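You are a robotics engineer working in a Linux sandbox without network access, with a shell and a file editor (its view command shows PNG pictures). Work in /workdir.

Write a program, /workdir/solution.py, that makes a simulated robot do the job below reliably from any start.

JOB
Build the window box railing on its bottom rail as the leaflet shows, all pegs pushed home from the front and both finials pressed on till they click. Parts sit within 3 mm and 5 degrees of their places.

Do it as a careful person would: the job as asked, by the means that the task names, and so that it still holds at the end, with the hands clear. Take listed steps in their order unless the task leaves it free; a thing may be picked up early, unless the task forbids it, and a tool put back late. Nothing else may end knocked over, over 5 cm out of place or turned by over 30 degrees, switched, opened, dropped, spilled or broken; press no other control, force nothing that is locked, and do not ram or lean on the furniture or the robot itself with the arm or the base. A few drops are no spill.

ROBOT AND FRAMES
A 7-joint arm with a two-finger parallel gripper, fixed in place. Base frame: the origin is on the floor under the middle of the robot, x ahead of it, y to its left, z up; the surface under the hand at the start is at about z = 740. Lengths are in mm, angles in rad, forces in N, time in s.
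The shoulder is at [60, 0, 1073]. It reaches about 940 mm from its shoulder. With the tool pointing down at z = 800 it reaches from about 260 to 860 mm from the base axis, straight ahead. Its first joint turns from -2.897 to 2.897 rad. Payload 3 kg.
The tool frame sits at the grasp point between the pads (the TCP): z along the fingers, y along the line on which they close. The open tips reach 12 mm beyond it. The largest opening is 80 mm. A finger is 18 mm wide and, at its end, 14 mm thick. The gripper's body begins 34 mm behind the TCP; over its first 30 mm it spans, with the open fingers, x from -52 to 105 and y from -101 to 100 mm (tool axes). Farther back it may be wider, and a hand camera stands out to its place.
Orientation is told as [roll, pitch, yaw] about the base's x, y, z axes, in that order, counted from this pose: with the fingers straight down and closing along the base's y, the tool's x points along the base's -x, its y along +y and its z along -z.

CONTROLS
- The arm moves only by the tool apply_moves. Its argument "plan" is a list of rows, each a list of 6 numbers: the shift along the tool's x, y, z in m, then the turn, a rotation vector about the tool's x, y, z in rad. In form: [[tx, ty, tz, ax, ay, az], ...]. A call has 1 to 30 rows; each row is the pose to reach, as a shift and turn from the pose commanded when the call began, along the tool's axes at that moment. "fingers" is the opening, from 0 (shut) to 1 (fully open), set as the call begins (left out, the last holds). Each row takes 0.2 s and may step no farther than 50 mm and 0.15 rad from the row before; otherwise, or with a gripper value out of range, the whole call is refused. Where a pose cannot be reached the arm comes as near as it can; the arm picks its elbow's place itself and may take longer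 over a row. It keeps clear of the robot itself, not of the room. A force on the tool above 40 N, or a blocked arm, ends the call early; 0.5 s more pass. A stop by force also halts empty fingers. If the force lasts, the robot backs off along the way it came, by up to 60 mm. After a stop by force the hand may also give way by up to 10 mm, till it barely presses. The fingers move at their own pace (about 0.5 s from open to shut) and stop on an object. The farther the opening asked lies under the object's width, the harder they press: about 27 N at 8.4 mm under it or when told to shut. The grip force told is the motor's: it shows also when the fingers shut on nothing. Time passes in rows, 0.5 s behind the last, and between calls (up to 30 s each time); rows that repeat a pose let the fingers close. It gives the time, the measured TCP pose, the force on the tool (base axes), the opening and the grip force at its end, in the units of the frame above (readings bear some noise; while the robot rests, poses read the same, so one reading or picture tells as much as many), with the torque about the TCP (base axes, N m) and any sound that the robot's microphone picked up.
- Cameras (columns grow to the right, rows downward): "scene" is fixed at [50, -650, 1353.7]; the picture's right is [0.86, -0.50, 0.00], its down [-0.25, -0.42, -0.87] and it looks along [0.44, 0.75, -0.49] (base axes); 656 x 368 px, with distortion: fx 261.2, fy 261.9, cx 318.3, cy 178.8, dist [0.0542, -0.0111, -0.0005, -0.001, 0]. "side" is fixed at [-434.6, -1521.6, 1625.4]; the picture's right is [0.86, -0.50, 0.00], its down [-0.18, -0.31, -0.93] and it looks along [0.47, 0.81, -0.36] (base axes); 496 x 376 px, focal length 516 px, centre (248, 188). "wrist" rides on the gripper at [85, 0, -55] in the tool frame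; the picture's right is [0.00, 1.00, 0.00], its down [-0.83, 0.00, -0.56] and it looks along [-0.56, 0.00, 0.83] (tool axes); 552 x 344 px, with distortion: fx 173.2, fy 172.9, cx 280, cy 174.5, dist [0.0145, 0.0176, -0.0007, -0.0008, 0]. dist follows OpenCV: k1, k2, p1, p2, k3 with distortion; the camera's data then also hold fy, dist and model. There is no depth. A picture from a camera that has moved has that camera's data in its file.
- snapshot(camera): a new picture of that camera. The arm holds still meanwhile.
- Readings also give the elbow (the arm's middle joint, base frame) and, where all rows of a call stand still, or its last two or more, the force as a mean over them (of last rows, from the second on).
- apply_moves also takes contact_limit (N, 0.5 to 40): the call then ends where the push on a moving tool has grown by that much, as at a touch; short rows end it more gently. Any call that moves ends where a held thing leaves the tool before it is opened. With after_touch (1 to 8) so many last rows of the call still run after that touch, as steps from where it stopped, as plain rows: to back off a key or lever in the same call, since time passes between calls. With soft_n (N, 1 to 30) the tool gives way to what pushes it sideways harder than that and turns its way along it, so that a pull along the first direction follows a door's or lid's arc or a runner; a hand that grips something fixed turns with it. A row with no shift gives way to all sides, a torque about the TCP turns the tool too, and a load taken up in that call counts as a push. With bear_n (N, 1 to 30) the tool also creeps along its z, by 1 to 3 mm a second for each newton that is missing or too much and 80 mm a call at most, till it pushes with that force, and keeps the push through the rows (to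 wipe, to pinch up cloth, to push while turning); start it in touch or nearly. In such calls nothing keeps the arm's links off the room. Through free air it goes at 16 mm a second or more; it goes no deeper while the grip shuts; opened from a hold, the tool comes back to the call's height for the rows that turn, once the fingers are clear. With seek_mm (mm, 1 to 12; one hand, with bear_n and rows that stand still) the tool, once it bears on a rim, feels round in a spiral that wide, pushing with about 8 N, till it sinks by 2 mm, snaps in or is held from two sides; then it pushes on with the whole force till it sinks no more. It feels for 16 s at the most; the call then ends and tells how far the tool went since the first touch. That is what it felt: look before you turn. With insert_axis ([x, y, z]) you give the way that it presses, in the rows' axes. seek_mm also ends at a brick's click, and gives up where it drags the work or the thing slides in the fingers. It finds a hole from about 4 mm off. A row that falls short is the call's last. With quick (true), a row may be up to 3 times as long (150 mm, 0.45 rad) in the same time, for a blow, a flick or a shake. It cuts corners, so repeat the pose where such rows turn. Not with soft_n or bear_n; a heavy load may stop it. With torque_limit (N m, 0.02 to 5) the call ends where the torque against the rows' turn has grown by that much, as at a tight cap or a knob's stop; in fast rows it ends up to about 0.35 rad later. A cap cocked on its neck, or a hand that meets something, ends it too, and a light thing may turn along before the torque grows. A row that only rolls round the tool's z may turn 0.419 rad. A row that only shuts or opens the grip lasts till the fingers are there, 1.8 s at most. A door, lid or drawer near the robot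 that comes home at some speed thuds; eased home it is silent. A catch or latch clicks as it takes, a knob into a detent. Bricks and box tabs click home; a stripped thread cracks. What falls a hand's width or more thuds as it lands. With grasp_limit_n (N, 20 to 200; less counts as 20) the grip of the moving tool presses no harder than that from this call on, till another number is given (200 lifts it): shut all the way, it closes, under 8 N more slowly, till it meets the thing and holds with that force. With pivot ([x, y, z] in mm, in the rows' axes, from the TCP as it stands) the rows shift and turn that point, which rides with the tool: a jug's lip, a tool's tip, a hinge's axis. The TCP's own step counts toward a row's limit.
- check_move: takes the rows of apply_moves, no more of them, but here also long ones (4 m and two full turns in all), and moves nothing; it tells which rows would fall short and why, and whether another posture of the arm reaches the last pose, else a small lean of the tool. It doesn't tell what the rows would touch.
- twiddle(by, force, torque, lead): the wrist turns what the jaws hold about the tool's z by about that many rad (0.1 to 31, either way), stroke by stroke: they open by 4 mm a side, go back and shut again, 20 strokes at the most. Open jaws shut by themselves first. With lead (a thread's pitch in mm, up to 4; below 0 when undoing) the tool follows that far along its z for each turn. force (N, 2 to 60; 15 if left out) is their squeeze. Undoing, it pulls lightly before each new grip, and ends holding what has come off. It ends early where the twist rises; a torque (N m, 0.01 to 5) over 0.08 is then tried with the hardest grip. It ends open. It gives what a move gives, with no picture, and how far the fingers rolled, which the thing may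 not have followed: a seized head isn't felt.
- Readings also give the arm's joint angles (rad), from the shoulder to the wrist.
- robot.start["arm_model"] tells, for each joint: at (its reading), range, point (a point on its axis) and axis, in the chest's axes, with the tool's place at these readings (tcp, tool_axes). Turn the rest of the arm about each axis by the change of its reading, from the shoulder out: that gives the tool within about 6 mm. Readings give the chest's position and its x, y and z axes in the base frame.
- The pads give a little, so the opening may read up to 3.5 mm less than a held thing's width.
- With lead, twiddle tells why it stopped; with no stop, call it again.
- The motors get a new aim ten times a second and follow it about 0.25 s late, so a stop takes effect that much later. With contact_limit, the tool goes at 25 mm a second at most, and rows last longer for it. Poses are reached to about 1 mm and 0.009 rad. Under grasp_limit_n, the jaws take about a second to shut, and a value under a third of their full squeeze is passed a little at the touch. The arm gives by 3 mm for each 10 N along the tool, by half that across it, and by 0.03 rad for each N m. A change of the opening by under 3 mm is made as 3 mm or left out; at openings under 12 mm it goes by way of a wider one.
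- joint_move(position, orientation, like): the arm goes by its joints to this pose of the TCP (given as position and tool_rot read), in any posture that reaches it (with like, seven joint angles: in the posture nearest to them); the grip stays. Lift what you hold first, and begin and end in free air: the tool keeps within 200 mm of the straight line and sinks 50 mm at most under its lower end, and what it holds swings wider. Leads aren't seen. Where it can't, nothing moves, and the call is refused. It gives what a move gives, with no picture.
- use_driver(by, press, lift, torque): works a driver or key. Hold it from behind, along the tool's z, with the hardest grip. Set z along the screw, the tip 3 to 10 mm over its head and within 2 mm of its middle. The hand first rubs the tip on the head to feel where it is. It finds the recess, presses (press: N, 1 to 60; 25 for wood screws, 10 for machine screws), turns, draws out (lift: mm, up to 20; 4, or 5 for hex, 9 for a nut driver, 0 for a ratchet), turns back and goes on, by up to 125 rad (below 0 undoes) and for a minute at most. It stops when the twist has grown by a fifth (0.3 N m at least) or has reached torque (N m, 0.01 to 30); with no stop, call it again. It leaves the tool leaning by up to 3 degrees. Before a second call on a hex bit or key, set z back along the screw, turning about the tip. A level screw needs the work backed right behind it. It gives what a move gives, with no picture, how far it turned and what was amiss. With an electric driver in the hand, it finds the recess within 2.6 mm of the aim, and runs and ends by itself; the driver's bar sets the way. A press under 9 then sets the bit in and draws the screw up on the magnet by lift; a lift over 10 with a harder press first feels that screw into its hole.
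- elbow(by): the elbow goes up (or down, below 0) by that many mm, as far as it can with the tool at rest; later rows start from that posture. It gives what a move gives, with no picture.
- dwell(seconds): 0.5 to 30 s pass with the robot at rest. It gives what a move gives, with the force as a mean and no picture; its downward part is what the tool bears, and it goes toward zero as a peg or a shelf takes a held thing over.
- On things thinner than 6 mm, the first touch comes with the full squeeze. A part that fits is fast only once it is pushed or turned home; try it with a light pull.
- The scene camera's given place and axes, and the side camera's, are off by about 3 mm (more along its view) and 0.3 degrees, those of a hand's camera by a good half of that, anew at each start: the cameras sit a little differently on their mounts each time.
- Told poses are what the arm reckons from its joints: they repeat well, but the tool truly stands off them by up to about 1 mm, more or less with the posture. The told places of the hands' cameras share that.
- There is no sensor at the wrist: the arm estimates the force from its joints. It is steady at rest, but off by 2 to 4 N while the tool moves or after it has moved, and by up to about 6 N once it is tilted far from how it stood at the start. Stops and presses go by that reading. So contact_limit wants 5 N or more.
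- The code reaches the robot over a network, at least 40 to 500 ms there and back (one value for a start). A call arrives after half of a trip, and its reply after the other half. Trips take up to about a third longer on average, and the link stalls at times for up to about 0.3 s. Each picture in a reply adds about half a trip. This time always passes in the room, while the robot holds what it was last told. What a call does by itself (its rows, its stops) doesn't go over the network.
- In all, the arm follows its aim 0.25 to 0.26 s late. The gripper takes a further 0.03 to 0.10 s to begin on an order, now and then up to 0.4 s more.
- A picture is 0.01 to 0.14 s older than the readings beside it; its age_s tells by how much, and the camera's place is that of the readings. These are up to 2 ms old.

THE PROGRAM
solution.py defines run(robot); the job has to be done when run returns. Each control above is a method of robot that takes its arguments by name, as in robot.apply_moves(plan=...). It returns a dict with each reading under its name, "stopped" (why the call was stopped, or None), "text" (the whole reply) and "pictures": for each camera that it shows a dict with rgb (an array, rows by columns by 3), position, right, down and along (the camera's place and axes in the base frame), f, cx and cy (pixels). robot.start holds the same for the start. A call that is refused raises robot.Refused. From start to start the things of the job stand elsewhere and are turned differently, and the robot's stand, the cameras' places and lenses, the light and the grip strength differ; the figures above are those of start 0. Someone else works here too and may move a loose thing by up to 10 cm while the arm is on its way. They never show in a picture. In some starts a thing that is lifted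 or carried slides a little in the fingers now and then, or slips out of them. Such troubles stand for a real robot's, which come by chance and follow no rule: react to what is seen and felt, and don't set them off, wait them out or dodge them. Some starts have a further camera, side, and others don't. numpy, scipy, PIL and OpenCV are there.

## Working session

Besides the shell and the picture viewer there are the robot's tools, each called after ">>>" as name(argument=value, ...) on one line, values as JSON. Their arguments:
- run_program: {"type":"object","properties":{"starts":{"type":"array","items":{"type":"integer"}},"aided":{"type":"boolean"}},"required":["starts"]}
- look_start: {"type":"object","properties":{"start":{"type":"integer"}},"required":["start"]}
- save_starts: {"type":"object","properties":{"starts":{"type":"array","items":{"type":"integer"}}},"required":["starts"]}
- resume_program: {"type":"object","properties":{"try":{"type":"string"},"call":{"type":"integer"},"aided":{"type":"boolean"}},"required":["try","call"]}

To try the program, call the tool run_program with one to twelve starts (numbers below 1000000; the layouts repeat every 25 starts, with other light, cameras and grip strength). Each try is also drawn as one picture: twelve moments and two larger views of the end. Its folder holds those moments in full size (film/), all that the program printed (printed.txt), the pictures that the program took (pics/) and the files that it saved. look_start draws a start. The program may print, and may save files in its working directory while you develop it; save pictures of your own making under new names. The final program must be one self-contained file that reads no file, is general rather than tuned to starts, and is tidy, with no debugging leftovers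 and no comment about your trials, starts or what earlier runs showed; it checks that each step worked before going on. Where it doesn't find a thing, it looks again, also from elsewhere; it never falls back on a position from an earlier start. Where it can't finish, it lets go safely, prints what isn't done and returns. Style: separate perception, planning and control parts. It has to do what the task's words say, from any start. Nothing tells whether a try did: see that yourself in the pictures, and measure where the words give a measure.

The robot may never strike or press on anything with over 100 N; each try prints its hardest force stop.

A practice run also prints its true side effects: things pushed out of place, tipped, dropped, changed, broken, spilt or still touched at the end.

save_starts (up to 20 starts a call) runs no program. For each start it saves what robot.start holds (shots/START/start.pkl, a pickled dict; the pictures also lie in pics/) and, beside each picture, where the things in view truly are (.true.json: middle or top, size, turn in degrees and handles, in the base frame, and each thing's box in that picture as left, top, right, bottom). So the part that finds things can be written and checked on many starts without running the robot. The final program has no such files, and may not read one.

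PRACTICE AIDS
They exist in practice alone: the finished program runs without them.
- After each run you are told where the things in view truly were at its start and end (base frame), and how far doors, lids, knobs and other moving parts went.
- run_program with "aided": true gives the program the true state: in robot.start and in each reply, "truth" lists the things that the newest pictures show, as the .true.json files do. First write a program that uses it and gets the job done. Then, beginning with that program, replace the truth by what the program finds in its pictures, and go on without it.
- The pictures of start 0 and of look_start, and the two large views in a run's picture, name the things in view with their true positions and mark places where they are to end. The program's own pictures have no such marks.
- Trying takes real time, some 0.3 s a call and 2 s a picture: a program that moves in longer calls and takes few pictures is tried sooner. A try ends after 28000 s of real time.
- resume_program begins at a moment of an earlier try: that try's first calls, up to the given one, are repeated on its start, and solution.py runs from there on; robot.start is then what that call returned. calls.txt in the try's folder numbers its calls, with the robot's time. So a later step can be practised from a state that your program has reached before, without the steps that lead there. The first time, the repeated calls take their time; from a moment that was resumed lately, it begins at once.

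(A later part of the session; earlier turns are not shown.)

```bash
cd /workdir && wc -l src/*.py dev/*.py && ls runs
```

```text
   313 src/a_geometry.py
   310 src/b_models.py
   517 src/c_perception.py
   360 src/d_planning.py
   312 src/e_control.py
     7 dev/build.py
    29 dev/col.py
    21 dev/col2.py
    15 dev/col3.py
    26 dev/ex2.py
    26 dev/exlib.py
    18 dev/fitboard.py
    55 dev/fitdim.py
    27 dev/lay.py
    18 dev/lib.py
    12 dev/mont.py
    35 dev/probe.py
    12 dev/room.py
     9 dev/t_bench.py
    24 dev/t_dbg.py
     9 dev/t_dbg2.py
    10 dev/t_leaf.py
    22 dev/t_plan.py
     8 dev/t_show.py
    37 dev/t_survey.py
    15 dev/top.py
    15 dev/tr.py
    11 dev/tri.py
     7 dev/up.py
  2280 total
003_start6
004_start0
004_start1
004_start10
004_start11
004_start2
004_start3
004_start4
004_start5
004_start6
004_start7
004_start8
004_start9
005_start6
006_start6
007_start1
007_start6
```

```bash
cd /workdir && grep -v '^  #' runs/007_start1/log.txt | cut -c1-220 | head -120; echo ------; grep -v '^  #' runs/007_start6/log.txt | cut -c1-220 | head -80
```

```text
bench 0.81 [304.278 565.083 739.434   0.001  -0.001   0.785] [-0.484 -0.893 -0.706 -0.003 -0.    -0.003]
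UPDATE [('leaf', [191, 17, 0]), ('hear', [-150, 300, 84]), ('fir ', [-150, 370, 84]), ('fir ', [-90, 300, 84]), ('hear', [-90, 371, 84]), ('fir ', [-30, 300, 84]), ('hear', [-30, 371, 84]), ('hear', [30, 299, 83]), ('top
transfer post [-115.259  -94.615   52.124] [  0.  200.  129.5] 0.9
confirm [-0.308 -0.096 -1.394 -0.005  0.001  0.011] (0.97, 0.77, 4454.0)
the peg is not where it was
UPDATE [('hear', [-150, 300, 84]), ('fir ', [-150, 370, 84]), ('fir ', [-90, 300, 84]), ('hear', [-90, 370, 84]), ('fir ', [-30, 300, 84]), ('hear', [-30, 370, 83]), ('hear', [30, 299, 83]), ('top ', [-155, 0, 27]), ('po
transfer post [-115.013  -94.624   51.909] [  0.  200.  129.5] 0.9
confirm [-0.349  0.048 -1.227 -0.007 -0.     0.   ] (0.97, 0.78, 4494.0)
the peg is not where it was
UPDATE [('hear', [-150, 300, 84]), ('fir ', [-150, 370, 84]), ('fir ', [-90, 300, 84]), ('hear', [-90, 370, 84]), ('fir ', [-30, 300, 84]), ('hear', [-30, 370, 83]), ('hear', [30, 299, 83]), ('top ', [-155, 0, 27]), ('po
transfer post [-115.059  -94.683   51.643] [  0.  200.  129.5] 0.9
confirm [-0.309 -0.126 -1.155 -0.005  0.     0.002] (0.97, 0.79, 4507.0)
the peg is not where it was
UPDATE [('hear', [-150, 300, 84]), ('fir ', [-150, 370, 84]), ('fir ', [-90, 300, 84]), ('hear', [-90, 370, 84]), ('fir ', [-30, 300, 84]), ('hear', [-30, 370, 83]), ('hear', [30, 299, 83]), ('top ', [-155, 0, 27]), ('po
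transfer post [-115.026  -94.735   51.958] [  0.  200.  129.5] 0.9
confirm [-0.357 -0.075 -1.192 -0.008  0.001 -0.002] (0.97, 0.76, 4526.0)
the peg is not where it was
UPDATE [('hear', [-150, 300, 84]), ('fir ', [-150, 370, 84]), ('fir ', [-90, 300, 84]), ('hear', [-90, 371, 84]), ('fir ', [-30, 300, 84]), ('hear', [-30, 371, 83]), ('hear', [30, 299, 83]), ('top ', [-155, 0, 26]), ('po
transfer post [-114.971  -94.622   51.918] [  0.  200.  129.5] 0.9
confirm [-0.455  0.082 -0.864 -0.006 -0.001 -0.002] (0.96, 0.77, 4520.0)
the peg is not where it was
UPDATE [('hear', [-150, 301, 85]), ('fir ', [-150, 370, 84]), ('fir ', [-90, 300, 84]), ('hear', [-90, 371, 84]), ('fir ', [-30, 300, 84]), ('hear', [-30, 370, 83]), ('hear', [29, 299, 83]), ('top ', [-155, 0, 27]), ('po
transfer post [-115.131  -94.636   51.718] [  0.  200.  129.5] 0.9
confirm [-0.231 -0.136 -0.919 -0.004  0.001  0.006] (0.97, 0.79, 4533.0)
the peg is not where it was
UPDATE [('hear', [-150, 300, 84]), ('fir ', [-150, 370, 84]), ('fir ', [-90, 300, 84]), ('hear', [-90, 371, 84]), ('fir ', [-30, 300, 84]), ('hear', [-30, 371, 83]), ('hear', [30, 299, 83]), ('top ', [-155, 0, 27]), ('po
transfer post [-115.133  -94.673   51.761] [  0.  200.  129.5] 0.9
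confirm [-0.233 -0.139 -1.265 -0.007  0.     0.004] (0.97, 0.76, 4514.0)
the peg is not where it was
UPDATE [('hear', [-150, 301, 85]), ('fir ', [-150, 370, 84]), ('fir ', [-90, 300, 84]), ('hear', [-90, 370, 84]), ('fir ', [-30, 300, 84]), ('hear', [-30, 371, 83]), ('hear', [30, 299, 83]), ('top ', [-155, 0, 26]), ('po
transfer post [-115.037  -94.74    51.815] [  0.  200.  129.5] 0.9
confirm [-0.198 -0.163 -1.122 -0.006  0.     0.006] (0.97, 0.75, 4533.0)
grip [ 0.499 -0.155 -3.743 -0.003 -0.033 -0.007] (0.82, 0.71, 7526.0)
grip [-0.29  -0.09   0.373 -0.002  0.015 -0.004] (0.79, 0.67, 7392.0)
put (0.0, 0.0) 2.0
placed [ 0.285  1.797 -0.074 -0.002 -0.003 -0.   ] (0.9, 0.82, 5126.0)
transfer post [ 175.834 -318.403   16.648] [   0.  -200.   129.5] 2.4
confirm [ 0.19  -0.184  0.274 -0.002  0.01  -0.033] (0.91, 0.94, 8640.0)
the leaflet is not where it was
UPDATE [('hear', [-150, 300, 84]), ('fir ', [-150, 370, 84]), ('fir ', [-90, 300, 84]), ('hear', [-90, 370, 83]), ('fir ', [-30, 300, 84]), ('hear', [-30, 370, 83]), ('hear', [30, 299, 83]), ('top ', [-155, 0, 26]), ('po
transfer post [ 176.055 -318.484   16.458] [   0.  -200.   129.5] 2.4
confirm [ 0.138 -0.233  0.101 -0.001  0.01  -0.02 ] (0.9, 0.94, 8746.0)
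grip [-0.046  0.038  0.488 -0.     0.011  0.001] (0.89, 0.76, 14373.0)
grip [-0.664  0.313 -0.235  0.     0.011  0.003] (0.84, 0.7, 14240.0)
put (0.0, 0.0) 33.5
grip [-0.031 -0.236 -0.095  0.001  0.    -0.004] (0.84, 0.72, 14291.0)
put (0.0, 0.0) 33.6
grip [-0.211  0.194  0.098 -0.     0.008  0.003] (0.83, 0.71, 14426.0)
put (2.0, 0.0) 33.3
grip [-0.109  0.194 -0.238  0.001  0.005  0.   ] (0.81, 0.79, 14450.0)
put (-2.0, 0.0) 33.1
grip [ 0.111  0.115 -0.07   0.001 -0.002 -0.002] (0.82, 0.79, 14341.0)
put (0.0, 2.0) 33.1
grip [-0.078 -0.242  0.206  0.    -0.009 -0.004] (0.81, 0.76, 14366.0)
put (0.0, -2.0) 33.2
grip [ 0.203 -0.027 -0.18  -0.    -0.007  0.002] (0.81, 0.78, 14272.0)
put (3.0, 3.0) 33.6
grip [ 0.051  0.077  0.118  0.    -0.004  0.001] (0.8, 0.8, 14341.0)
put (-3.0, -3.0) 33.2
grip [ 0.05  -0.124  0.024 -0.    -0.001 -0.   ] (0.82, 0.78, 14271.0)
put (3.0, -3.0) 33.3
grip [ 0.183 -0.041 -0.157 -0.    -0.003  0.   ] (0.82, 0.8, 14255.0)
put (-3.0, 3.0) 33.0
grip [ 0.451 -0.005  0.257  0.    -0.013  0.   ] (0.81, 0.79, 14266.0)
the post does not go in
grip [ 0.148 -0.021 -0.077  0.     0.002  0.   ] (0.8, 0.8, 14333.0)
grip [-0.65  -0.412  0.753  0.002 -0.006 -0.014] (0.16, 0.65, 14416.0)
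put (0.0, 0.0) -0.7
placed [-0.042 -0.098  0.183  0.015  0.002 -0.008] (0.47, 0.86, 8664.0)
UPDATE [('hear', [-150, 300, 84]), ('fir ', [-150, 370, 84]), ('fir ', [-90, 300, 84]), ('hear', [-90, 371, 83]), ('fir ', [-30, 300, 84]), ('hear', [-29, 370, 83]), ('hear', [30, 299, 83]), ('top ', [-155, 0, 27]), ('po
transfer post [ 166.111 -319.296   16.785] [   0.  -200.   129.5] 2.4
the post is not where it was
UPDATE [('hear', [-150, 300, 84]), ('fir ', [-150, 370, 84]), ('fir ', [-90, 300, 84]), ('hear', [-90, 371, 83]), ('fir ', [-30, 300, 84]), ('hear', [-29, 371, 83]), ('hear', [30, 299, 83]), ('top ', [-155, 0, 27]), ('fi
transfer post [ 166.114 -319.259   16.698] [   0.  -200.   129.5] 2.4
confirm [ 0.272 -0.149 -0.051 -0.001 -0.006  0.028] (0.45, 0.87, 8850.0)
the peg is not where it was
UPDATE [('hear', [-150, 300, 84]), ('fir ', [-150, 370, 85]), ('fir ', [-90, 300, 84]), ('hear', [-90, 371, 83]), ('fir ', [-30, 300, 84]), ('hear', [-29, 371, 83]), ('hear', [30, 299, 84]), ('top ', [-155, 0, 27]), ('fi
transfer post [ 165.928 -319.366   16.876] [   0.  -200.   129.5] 2.4
the post is not where it was
UPDATE [('hear', [-150, 300, 84]), ('fir ', [-150, 370, 84]), ('fir ', [-90, 300, 84]), ('hear', [-90, 370, 83]), ('fir ', [-30, 300, 84]), ('hear', [-29, 370, 82]), ('hear', [30, 299, 83]), ('top ', [-155, 0, 26]), ('fi
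transfer post [ 166.289 -319.42    16.604] [   0.  -200.   129.5] 2.4
the post is not where it was
UPDATE [('hear', [-150, 300, 84]), ('fir ', [-150, 370, 85]), ('fir ', [-90, 300, 84]), ('hear', [-90, 370, 83]), ('fir ', [-30, 300, 84]), ('hear', [-30, 370, 83]), ('hear', [30, 299, 84]), ('top ', [-155, 0, 27]), ('fi
transfer post [ 166.1   -319.361   16.898] [   0.  -200.   129.5] 2.4
the post is not where it was
UPDATE [('hear', [-150, 300, 84]), ('fir ', [-150, 370, 85]), ('fir ', [-90, 300, 84]), ('hear', [-90, 370, 83]), ('fir ', [-30, 300, 84]), ('hear', [-30, 371, 83]), ('hear', [30, 299, 83]), ('top ', [-155, 0, 27]), ('fi
transfer post [ 166.231 -319.373   16.663] [   0.  -200.   129.5] 2.4
the post is not where it was
UPDATE [('hear', [-150, 301, 84]), ('fir ', [-150, 370, 85]), ('fir ', [-90, 300, 84]), ('hear', [-90, 371, 83]), ('fir ', [-30, 300, 83]), ('hear', [-29, 371, 83]), ('hear', [30, 299, 83]), ('top ', [-155, 0, 27]), ('fi
not done: posts
END 722 cpu 153
------
bench 0.83 [565.622 184.214 738.63   -0.     -0.     -0.   ] [-0.187 -0.07   0.623  0.     0.004 -0.   ]
UPDATE [('leaf', [181, 1, 0]), ('hear', [-150, 300, 84]), ('fir ', [-150, 370, 84]), ('fir ', [-90, 300, 84]), ('hear', [-90, 370, 84]), ('fir ', [-30, 300, 84]), ('hear', [-30, 370, 84]), ('hear', [30, 300, 83]), ('top 
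transfer post [-73.938 -43.865  16.816] [-241.37   100.706   17.   ] 3.4
confirm [-0.412  0.419  0.426  0.001  0.009  0.016] (0.89, 0.92, 11898.0)
grip [-0.558 -0.225 -1.318  0.001  0.004 -0.011] (0.86, 0.58, 26332.0)
grip [ 0.866 -0.195  1.971  0.001 -0.045  0.002] (0.9, 0.7, 24764.0)
grip [-0.117 -0.211 -0.012  0.001  0.003 -0.002] (0.87, 0.7, 24910.0)
put (0.0, 0.0) 0.2
placed [ 0.191  0.083  0.824 -0.011  0.003  0.002] (0.85, 0.9, 11727.0)
transfer post [-241.452  101.53    17.191] [  0.  200.  129.5] 1.8
confirm [-1.583 -0.058  0.1   -0.001  0.005  0.006] (0.88, 0.9, 11868.0)
the fir board is not where it was
UPDATE [('hear', [-150, 300, 84]), ('fir ', [-90, 300, 83]), ('hear', [-90, 370, 84]), ('fir ', [-30, 300, 84]), ('hear', [-30, 370, 83]), ('hear', [30, 300, 83]), ('top ', [-155, 0, 27]), ('post', [-242, 101, 17]), ('fi
transfer post [-241.934  100.721   16.979] [  0.  200.  129.5] 1.8
the post is not where it was
UPDATE [('hear', [-150, 301, 84]), ('fir ', [-90, 300, 83]), ('hear', [-90, 370, 84]), ('fir ', [-30, 300, 84]), ('hear', [-30, 370, 83]), ('hear', [30, 300, 83]), ('top ', [-155, 0, 27]), ('fini', [-145, -277, 24]), ('f
transfer post [-238.971   37.354   17.277] [  0.  200.  129.5] 1.8
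confirm [-1.64   0.594  1.256 -0.     0.009  0.021] (0.93, 0.92, 11990.0)
grip [ 1.105 -0.523 -0.855  0.001 -0.006 -0.006] (0.66, 0.63, 24802.0)
grip [-0.079 -0.009  0.465 -0.001 -0.004  0.005] (0.68, 0.85, 24839.0)
put (0.0, 0.0) 34.2
grip [-0.158  0.163 -0.131  0.001 -0.001 -0.002] (0.52, 0.84, 24743.0)
put (0.0, 0.0) 34.1
grip [-0.279  0.113  0.544  0.     0.002  0.   ] (0.69, 0.84, 24820.0)
put (2.0, 0.0) 34.2
grip [-0.066  0.143 -0.388 -0.     0.002  0.001] (0.54, 0.85, 24782.0)
put (-2.0, 0.0) 34.1
grip [-0.589 -0.172  0.049  0.     0.001 -0.001] (0.75, 0.86, 24855.0)
put (0.0, 2.0) 1.6
the post did not stay where it was put
UPDATE [('hear', [-150, 301, 84]), ('fir ', [-90, 300, 83]), ('hear', [-90, 370, 84]), ('fir ', [-30, 300, 84]), ('hear', [-30, 370, 83]), ('top ', [-155, 0, 27]), ('fini', [-145, -277, 24]), ('fini', [-228, -245, 24]), 
no post can be brought in
UPDATE [('hear', [-150, 301, 84]), ('fir ', [-90, 300, 83]), ('hear', [-90, 370, 83]), ('fir ', [-30, 300, 84]), ('hear', [-30, 370, 83]), ('top ', [-155, 0, 27]), ('fini', [-145, -277, 24]), ('fini', [-228, -245, 24]), 
no post can be brought in
UPDATE [('hear', [-150, 301, 84]), ('fir ', [-90, 300, 83]), ('hear', [-90, 370, 83]), ('fir ', [-30, 300, 84]), ('hear', [-30, 370, 83]), ('top ', [-155, 0, 27]), ('fini', [-145, -277, 24]), ('fini', [-228, -245, 24]), 
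no post can be brought in
UPDATE [('hear', [-150, 301, 84]), ('fir ', [-90, 300, 83]), ('hear', [-90, 370, 83]), ('fir ', [-30, 300, 83]), ('hear', [-30, 370, 83]), ('top ', [-155, 0, 27]), ('fini', [-145, -277, 24]), ('fini', [-228, -245, 24]), 
no post can be brought in
UPDATE [('hear', [-150, 301, 84]), ('fir ', [-90, 300, 83]), ('hear', [-90, 370, 83]), ('fir ', [-30, 300, 84]), ('hear', [-30, 370, 83]), ('top ', [-155, 0, 27]), ('fini', [-145, -277, 24]), ('fini', [-228, -245, 24]), 
not done: posts
END 437 cpu 169
```

```bash
cd /workdir && cat src/a_geometry.py
```

```text
"""Build the window box railing on its bottom rail, in the order of the leaflet.

The file has five parts: geometry (poses and solids), models (the kit, the bench and the
hand), perception, planning and control. Lengths are in mm, angles in rad, and a pose is a
4 x 4 matrix.
"""
import itertools
from contextlib import contextmanager
from dataclasses import dataclass, field
from functools import lru_cache

import cv2
import numpy as np
from scipy import ndimage
from scipy.spatial.transform import Rotation

# ======================================================================================
# GEOMETRY
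# ======================================================================================

X, Y, Z = np.eye(3)
DEG = np.pi / 180


def unit(v):
    v = np.asarray(v, float)
    return v / np.maximum(np.linalg.norm(v, axis=-1, keepdims=True), 1e-12)


def cross(a, b):
    return np.stack([a[..., 1] * b[..., 2] - a[..., 2] * b[..., 1],
                     a[..., 2] * b[..., 0] - a[..., 0] * b[..., 2],
                     a[..., 0] * b[..., 1] - a[..., 1] * b[..., 0]], -1)


def pose(rotation=np.eye(3), position=(0, 0, 0)):
    """A pose, or a stack of poses, from rotation matrices and positions."""
    rotation, position = np.asarray(rotation, float), np.asarray(position, float)
    result = np.zeros(np.broadcast_shapes(rotation.shape[:-2], position.shape[:-1]) + (4, 4))
    result[..., :3, :3], result[..., :3, 3], result[..., 3, 3] = rotation, position, 1
    return result


def shift(x=0.0, y=0.0, z=0.0):
    result = np.eye(4)
    result[:3, 3] = x, y, z
    return result


def turn(rotation_vector):
    return pose(Rotation.from_rotvec(rotation_vector).as_matrix())


def inverse(frame):
    back = np.swapaxes(frame[..., :3, :3], -1, -2)
    return pose(back, -(back @ frame[..., :3, 3:])[..., 0])


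def place(frame, points):
    """Points given in a frame, told in that frame's parent."""
    return np.asarray(points, float) @ frame[:3, :3].T + frame[:3, 3]


def from_twist(twist):
    """The pose that six numbers stand for: a shift and a rotation vector."""
    twist = np.asarray(twist, float)
    return pose(Rotation.from_rotvec(twist[..., 3:]).as_matrix(), twist[..., :3])


def to_twist(frame):
    return np.concatenate([frame[..., :3, 3],
                           Rotation.from_matrix(frame[..., :3, :3]).as_rotvec()], -1)


def apart(a, b):
    """Distance and angle between two poses."""
    twist = to_twist(inverse(a) @ b)
    return np.linalg.norm(twist[..., :3], axis=-1), np.linalg.norm(twist[..., 3:], axis=-1)


def between(a, b, share):
    """The poses that lie the given shares of the straight way from a to b."""
    return a @ from_twist(np.multiply.outer(share, to_twist(inverse(a) @ b)))


def moved(frame, offset):
    """The pose shifted along its parent's axes."""
    return shift(*offset) @ frame


def rectangle(half_x, half_y, z=0.0):
    return np.array([[half_x, -half_y, z], [half_x, half_y, z],
                     [-half_x, half_y, z], [-half_x, -half_y, z]], float)


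def circle(radius, z=0.0, corners=16):
    angle = (np.arange(corners) + 0.5) * 2 * np.pi / corners
    radius = radius * np.pi / (corners * np.sin(np.pi / corners))
    return np.c_[radius * np.cos(angle), radius * np.sin(angle), np.full(corners, z)]


OUTLINE, CREASE, RIM = range(3)


def sample_edges(edges):
    """Points along (start, end, ...) edges, with their directions and further data."""
    rows = []
    for start, end, *data in edges:
        length = np.linalg.norm(end - start)
        count = int(np.clip(length / 3.1, 1, 6 + length / 9.1))
        rows += [(start + (end - start) * (i + 1) / (count + 1), unit(end - start), *data)
                 for i in range(count)]
    return [np.array(column) for column in zip(*rows)]


class Loft:
    """A convex solid that joins a stack of rings."""

    def __init__(self, rings, material, at=np.eye(4)):
        rings = np.array([place(at, ring) for ring in rings])
        levels, corners = rings.shape[:2]
        following = np.roll(rings, -1, 1)
        sides = unit(cross(following[:-1] - rings[:-1], rings[1:] - rings[:-1]))
        axis = at[:3, 2]
        self.material = material
        self.vertices = rings.reshape(-1, 3)
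        self.normals = np.vstack([sides.reshape(-1, 3), -axis, axis])
        anchors = np.vstack([rings[:-1].reshape(-1, 3), rings[0, 0], rings[-1, 0]])
        self.offsets = (self.normals * anchors).sum(1)
        edges = []
        for level, k in itertools.product(range(levels), range(corners)):
            below = sides[level - 1, k] if level else -axis
            above = sides[level, k] if level < levels - 1 else axis
            edges.append((rings[level, k], following[level, k], below, above))
            if level < levels - 1:
                edges.append((rings[level, k], rings[level + 1, k], sides[level, k - 1], above))
        self.points, self.tangents, self.left, self.right = sample_edges(edges)
        self.sharp = (self.left * self.right).sum(1) < 0.5

    def distance(self, points):
        return (points @ self.normals.T - self.offsets).max(1)

    def hit(self, eye, rays):
        """How far along each ray the solid is met; infinite where it is missed."""
        slope = self.normals @ rays.T
        slope[slope == 0] = 1e-12
        reach = (self.offsets - self.normals @ eye)[:, None] / slope
        enter = np.where(slope < 0, reach, 0).max(0)
        leave = np.where(slope > 0, reach, np.inf).min(0)
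        return np.where(enter < leave, enter, np.inf)

    def edges(self, eye):
        """Edge samples: points, tangents, outward directions, kinds, and which face the eye."""
        sight = unit(eye - self.points)
        left, right = (sight * self.left).sum(1), (sight * self.right).sum(1)
        outline = (left > 0) != (right > 0)
        crease = self.sharp & (np.minimum(left, right) > 0.2)
        return (self.points, self.tangents, unit(self.left + self.right),
                np.where(outline, OUTLINE, CREASE), outline | crease)


class Ball:
    """A sphere, with the same methods as a Loft."""

    def __init__(self, radius, centre, material):
        self.radius, self.centre, self.material = radius, np.array(centre, float), material
        self.vertices = self.centre + radius * np.vstack([np.eye(3), -np.eye(3)])

    def distance(self, points):
        return np.linalg.norm(points - self.centre, axis=1) - self.radius

    def hit(self, eye, rays):
        offset = self.centre - eye
        along, square = rays @ offset, (rays * rays).sum(1)
        root = along ** 2 - square * (offset @ offset - self.radius ** 2)
        return np.where((root > 0) & (along > 0), (along - np.sqrt(abs(root))) / square, np.inf)

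    def edges(self, eye):
        sight = unit(eye - self.centre)
        sine = min(self.radius / np.linalg.norm(eye - self.centre), 1.0)
        side = unit(cross(sight, np.eye(3)[np.argmin(abs(sight))]))
        ring = unit(circle(1.0, corners=32)) @ np.array([side, cross(sight, side), sight])
        outward = sine * sight + np.sqrt(1 - sine ** 2) * ring
        return (self.centre + self.radius * outward, cross(sight, ring), outward,
                np.full(len(ring), OUTLINE), np.ones(len(ring), bool))


class Opening:
    """The rim of a hole in a flat face, which looks along the z of its pose."""

    def __init__(self, ring, material, at):
        ring = place(at, ring)
        self.material, self.normal = material, at[:3, 2]
        self.points, self.tangents = sample_edges(zip(ring, np.roll(ring, -1, 0)))

    def edges(self, eye):
        facing = unit(eye - self.points) @ self.normal > 0.3
        return (self.points, self.tangents, cross(self.normal, self.tangents),
                np.full(len(facing), RIM), facing)


def brick(low, high, material):
    """A solid box between two corners."""
    half, middle = (np.array(high) - low) / 2, (np.array(high) + low) / 2
    return Loft([rectangle(*half[:2], -half[2]), rectangle(*half)], material, shift(*middle))


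class Shape:
    """What a thing looks like: convex solids, and the openings in their faces."""

    def __init__(self, solids, openings=()):
        self.solids, self.openings = list(solids), list(openings)
        self.vertices = np.vstack([solid.vertices for solid in self.solids])
        self.bounds = brick(self.vertices.min(0), self.vertices.max(0), None)

    def hit(self, eye, rays):
        """How far along each ray the shape is met, and on which material."""
        depth, material = np.full(len(rays), np.inf), np.zeros(len(rays), int)
        near = np.flatnonzero(np.isfinite(self.bounds.hit(eye, rays)))
        for solid in self.solids if len(near) else ():
            reach = solid.hit(eye, rays[near])
            nearer = reach < depth[near]
            depth[near[nearer]], material[near[nearer]] = reach[nearer], solid.material
        return depth, material

    def edges(self, eye):
        """Edge samples that face the eye: points, tangents, outward ways, kinds, materials."""
        rows = []
        for item in self.solids + self.openings:
            *data, shown = item.edges(eye)
            if item in self.solids:
                for other in self.solids:
                    if other is not item:
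                        shown = shown & (other.distance(data[0]) > 0.3)
            rows.append([column[shown] for column in data] + [np.full(shown.sum(), item.material)])
        return [np.concatenate(column) for column in zip(*rows)]


class Table:
    """For dataclasses whose fields are arrays of one length: they are indexed and joined row by row."""

    def __bool__(self):
        return True

    def __len__(self):
        return len(next(iter(vars(self).values())))

    def __getitem__(self, index):
        return type(self)(*(column[index] for column in vars(self).values()))

    def __add__(self, other):
        return type(self)(*map(np.concatenate, zip(vars(self).values(), vars(other).values())))


@dataclass
class Boxes(Table):
    """Boxes with rounded edges: the pose and half size of each one's core, and a radius round it."""
    poses: np.ndarray
    halves: np.ndarray
    radii: np.ndarray

    @staticmethod
    def between(*corners):
        """Boxes from (low corner, high corner) or (low corner, high corner, radius of the edges)."""
        low, high = (np.array([box[k] for box in corners], float) for k in (0, 1))
        radii = np.array([box[2] if len(box) > 2 else 0.0 for box in corners], float)
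        return Boxes(pose(position=(low + high) / 2), (high - low) / 2 - radii[:, None], radii)

    @staticmethod
    def rods(starts, ends, radii):
        along = unit(ends - starts)
        side = unit(cross(along, np.roll(along, 1, -1) * [1, -1, 1] + [0.3, 0.1, 0.2]))
        halves = np.linalg.norm(ends - starts, axis=-1)[..., None] / 2 * Z
        return Boxes(pose(np.stack([side, cross(along, side), along], -1), (starts + ends) / 2), halves, np.array(radii))

    def at(self, frames):
        """The boxes carried to a pose, or to each of a stack of poses."""
        return Boxes(frames[..., None, :, :] @ self.poses, self.halves, self.radii)

    def extents(self):
        """Half sizes of the upright boxes that hold these."""
        return (abs(self.poses[..., :3, :3]) @ self.halves[..., None])[..., 0] + self.radii[..., None]

    def contain(self, points):
        return np.any([np.linalg.norm(np.maximum(abs(place(inverse(frame), points)) - half, 0), axis=-1) <= radius
                       for frame, half, radius in zip(self.poses, self.halves, self.radii)], 0)

    def clearance(self, others, most=15.0):
        """The least gap, up to most, to some other boxes: one figure for each pose of a stack."""
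        poses = self.poses.reshape(-1, *self.poses.shape[-3:])
        halves = np.broadcast_to(self.halves, poses.shape[:2] + (3,))
        centres, extents = poses[..., :3, 3], self.extents().reshape(halves.shape) + most
        result = np.full(len(poses), most)
        for frame, half, radius, extent in zip(others.poses, others.halves, others.radii, others.extents()):
            stack, box = np.nonzero((abs(centres - frame[:3, 3]) < extents + extent).all(-1))
            if len(stack):
                gaps = separation(inverse(frame) @ poses[stack, box], halves[stack, box], half)
                np.minimum.at(result, stack, gaps - self.radii[box] - radius)
        return result


def separation(poses, halves, half):
    """Gaps between boxes at these poses and one box at the origin, by separating axes."""
    own = poses[:, :3, :3].transpose(0, 2, 1)
    centres = poses[:, None, :3, 3]
    nearest = np.clip(centres, -half, half)
    nearest -= centres + np.clip(((nearest - centres) * own).sum(2), -halves, halves)[:, None] @ own
    crossed = cross(own[:, :, None], np.eye(3)).reshape(-1, 9, 3)
    axes = unit(np.concatenate([np.broadcast_to(np.eye(3), own.shape), own, crossed, nearest], 1) + 1e-7)
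    reach = abs(axes) @ half + (abs(axes @ poses[:, :3, :3]) * halves[:, None]).sum(2)
    return (abs((axes * centres).sum(2)) - reach).max(1)
```

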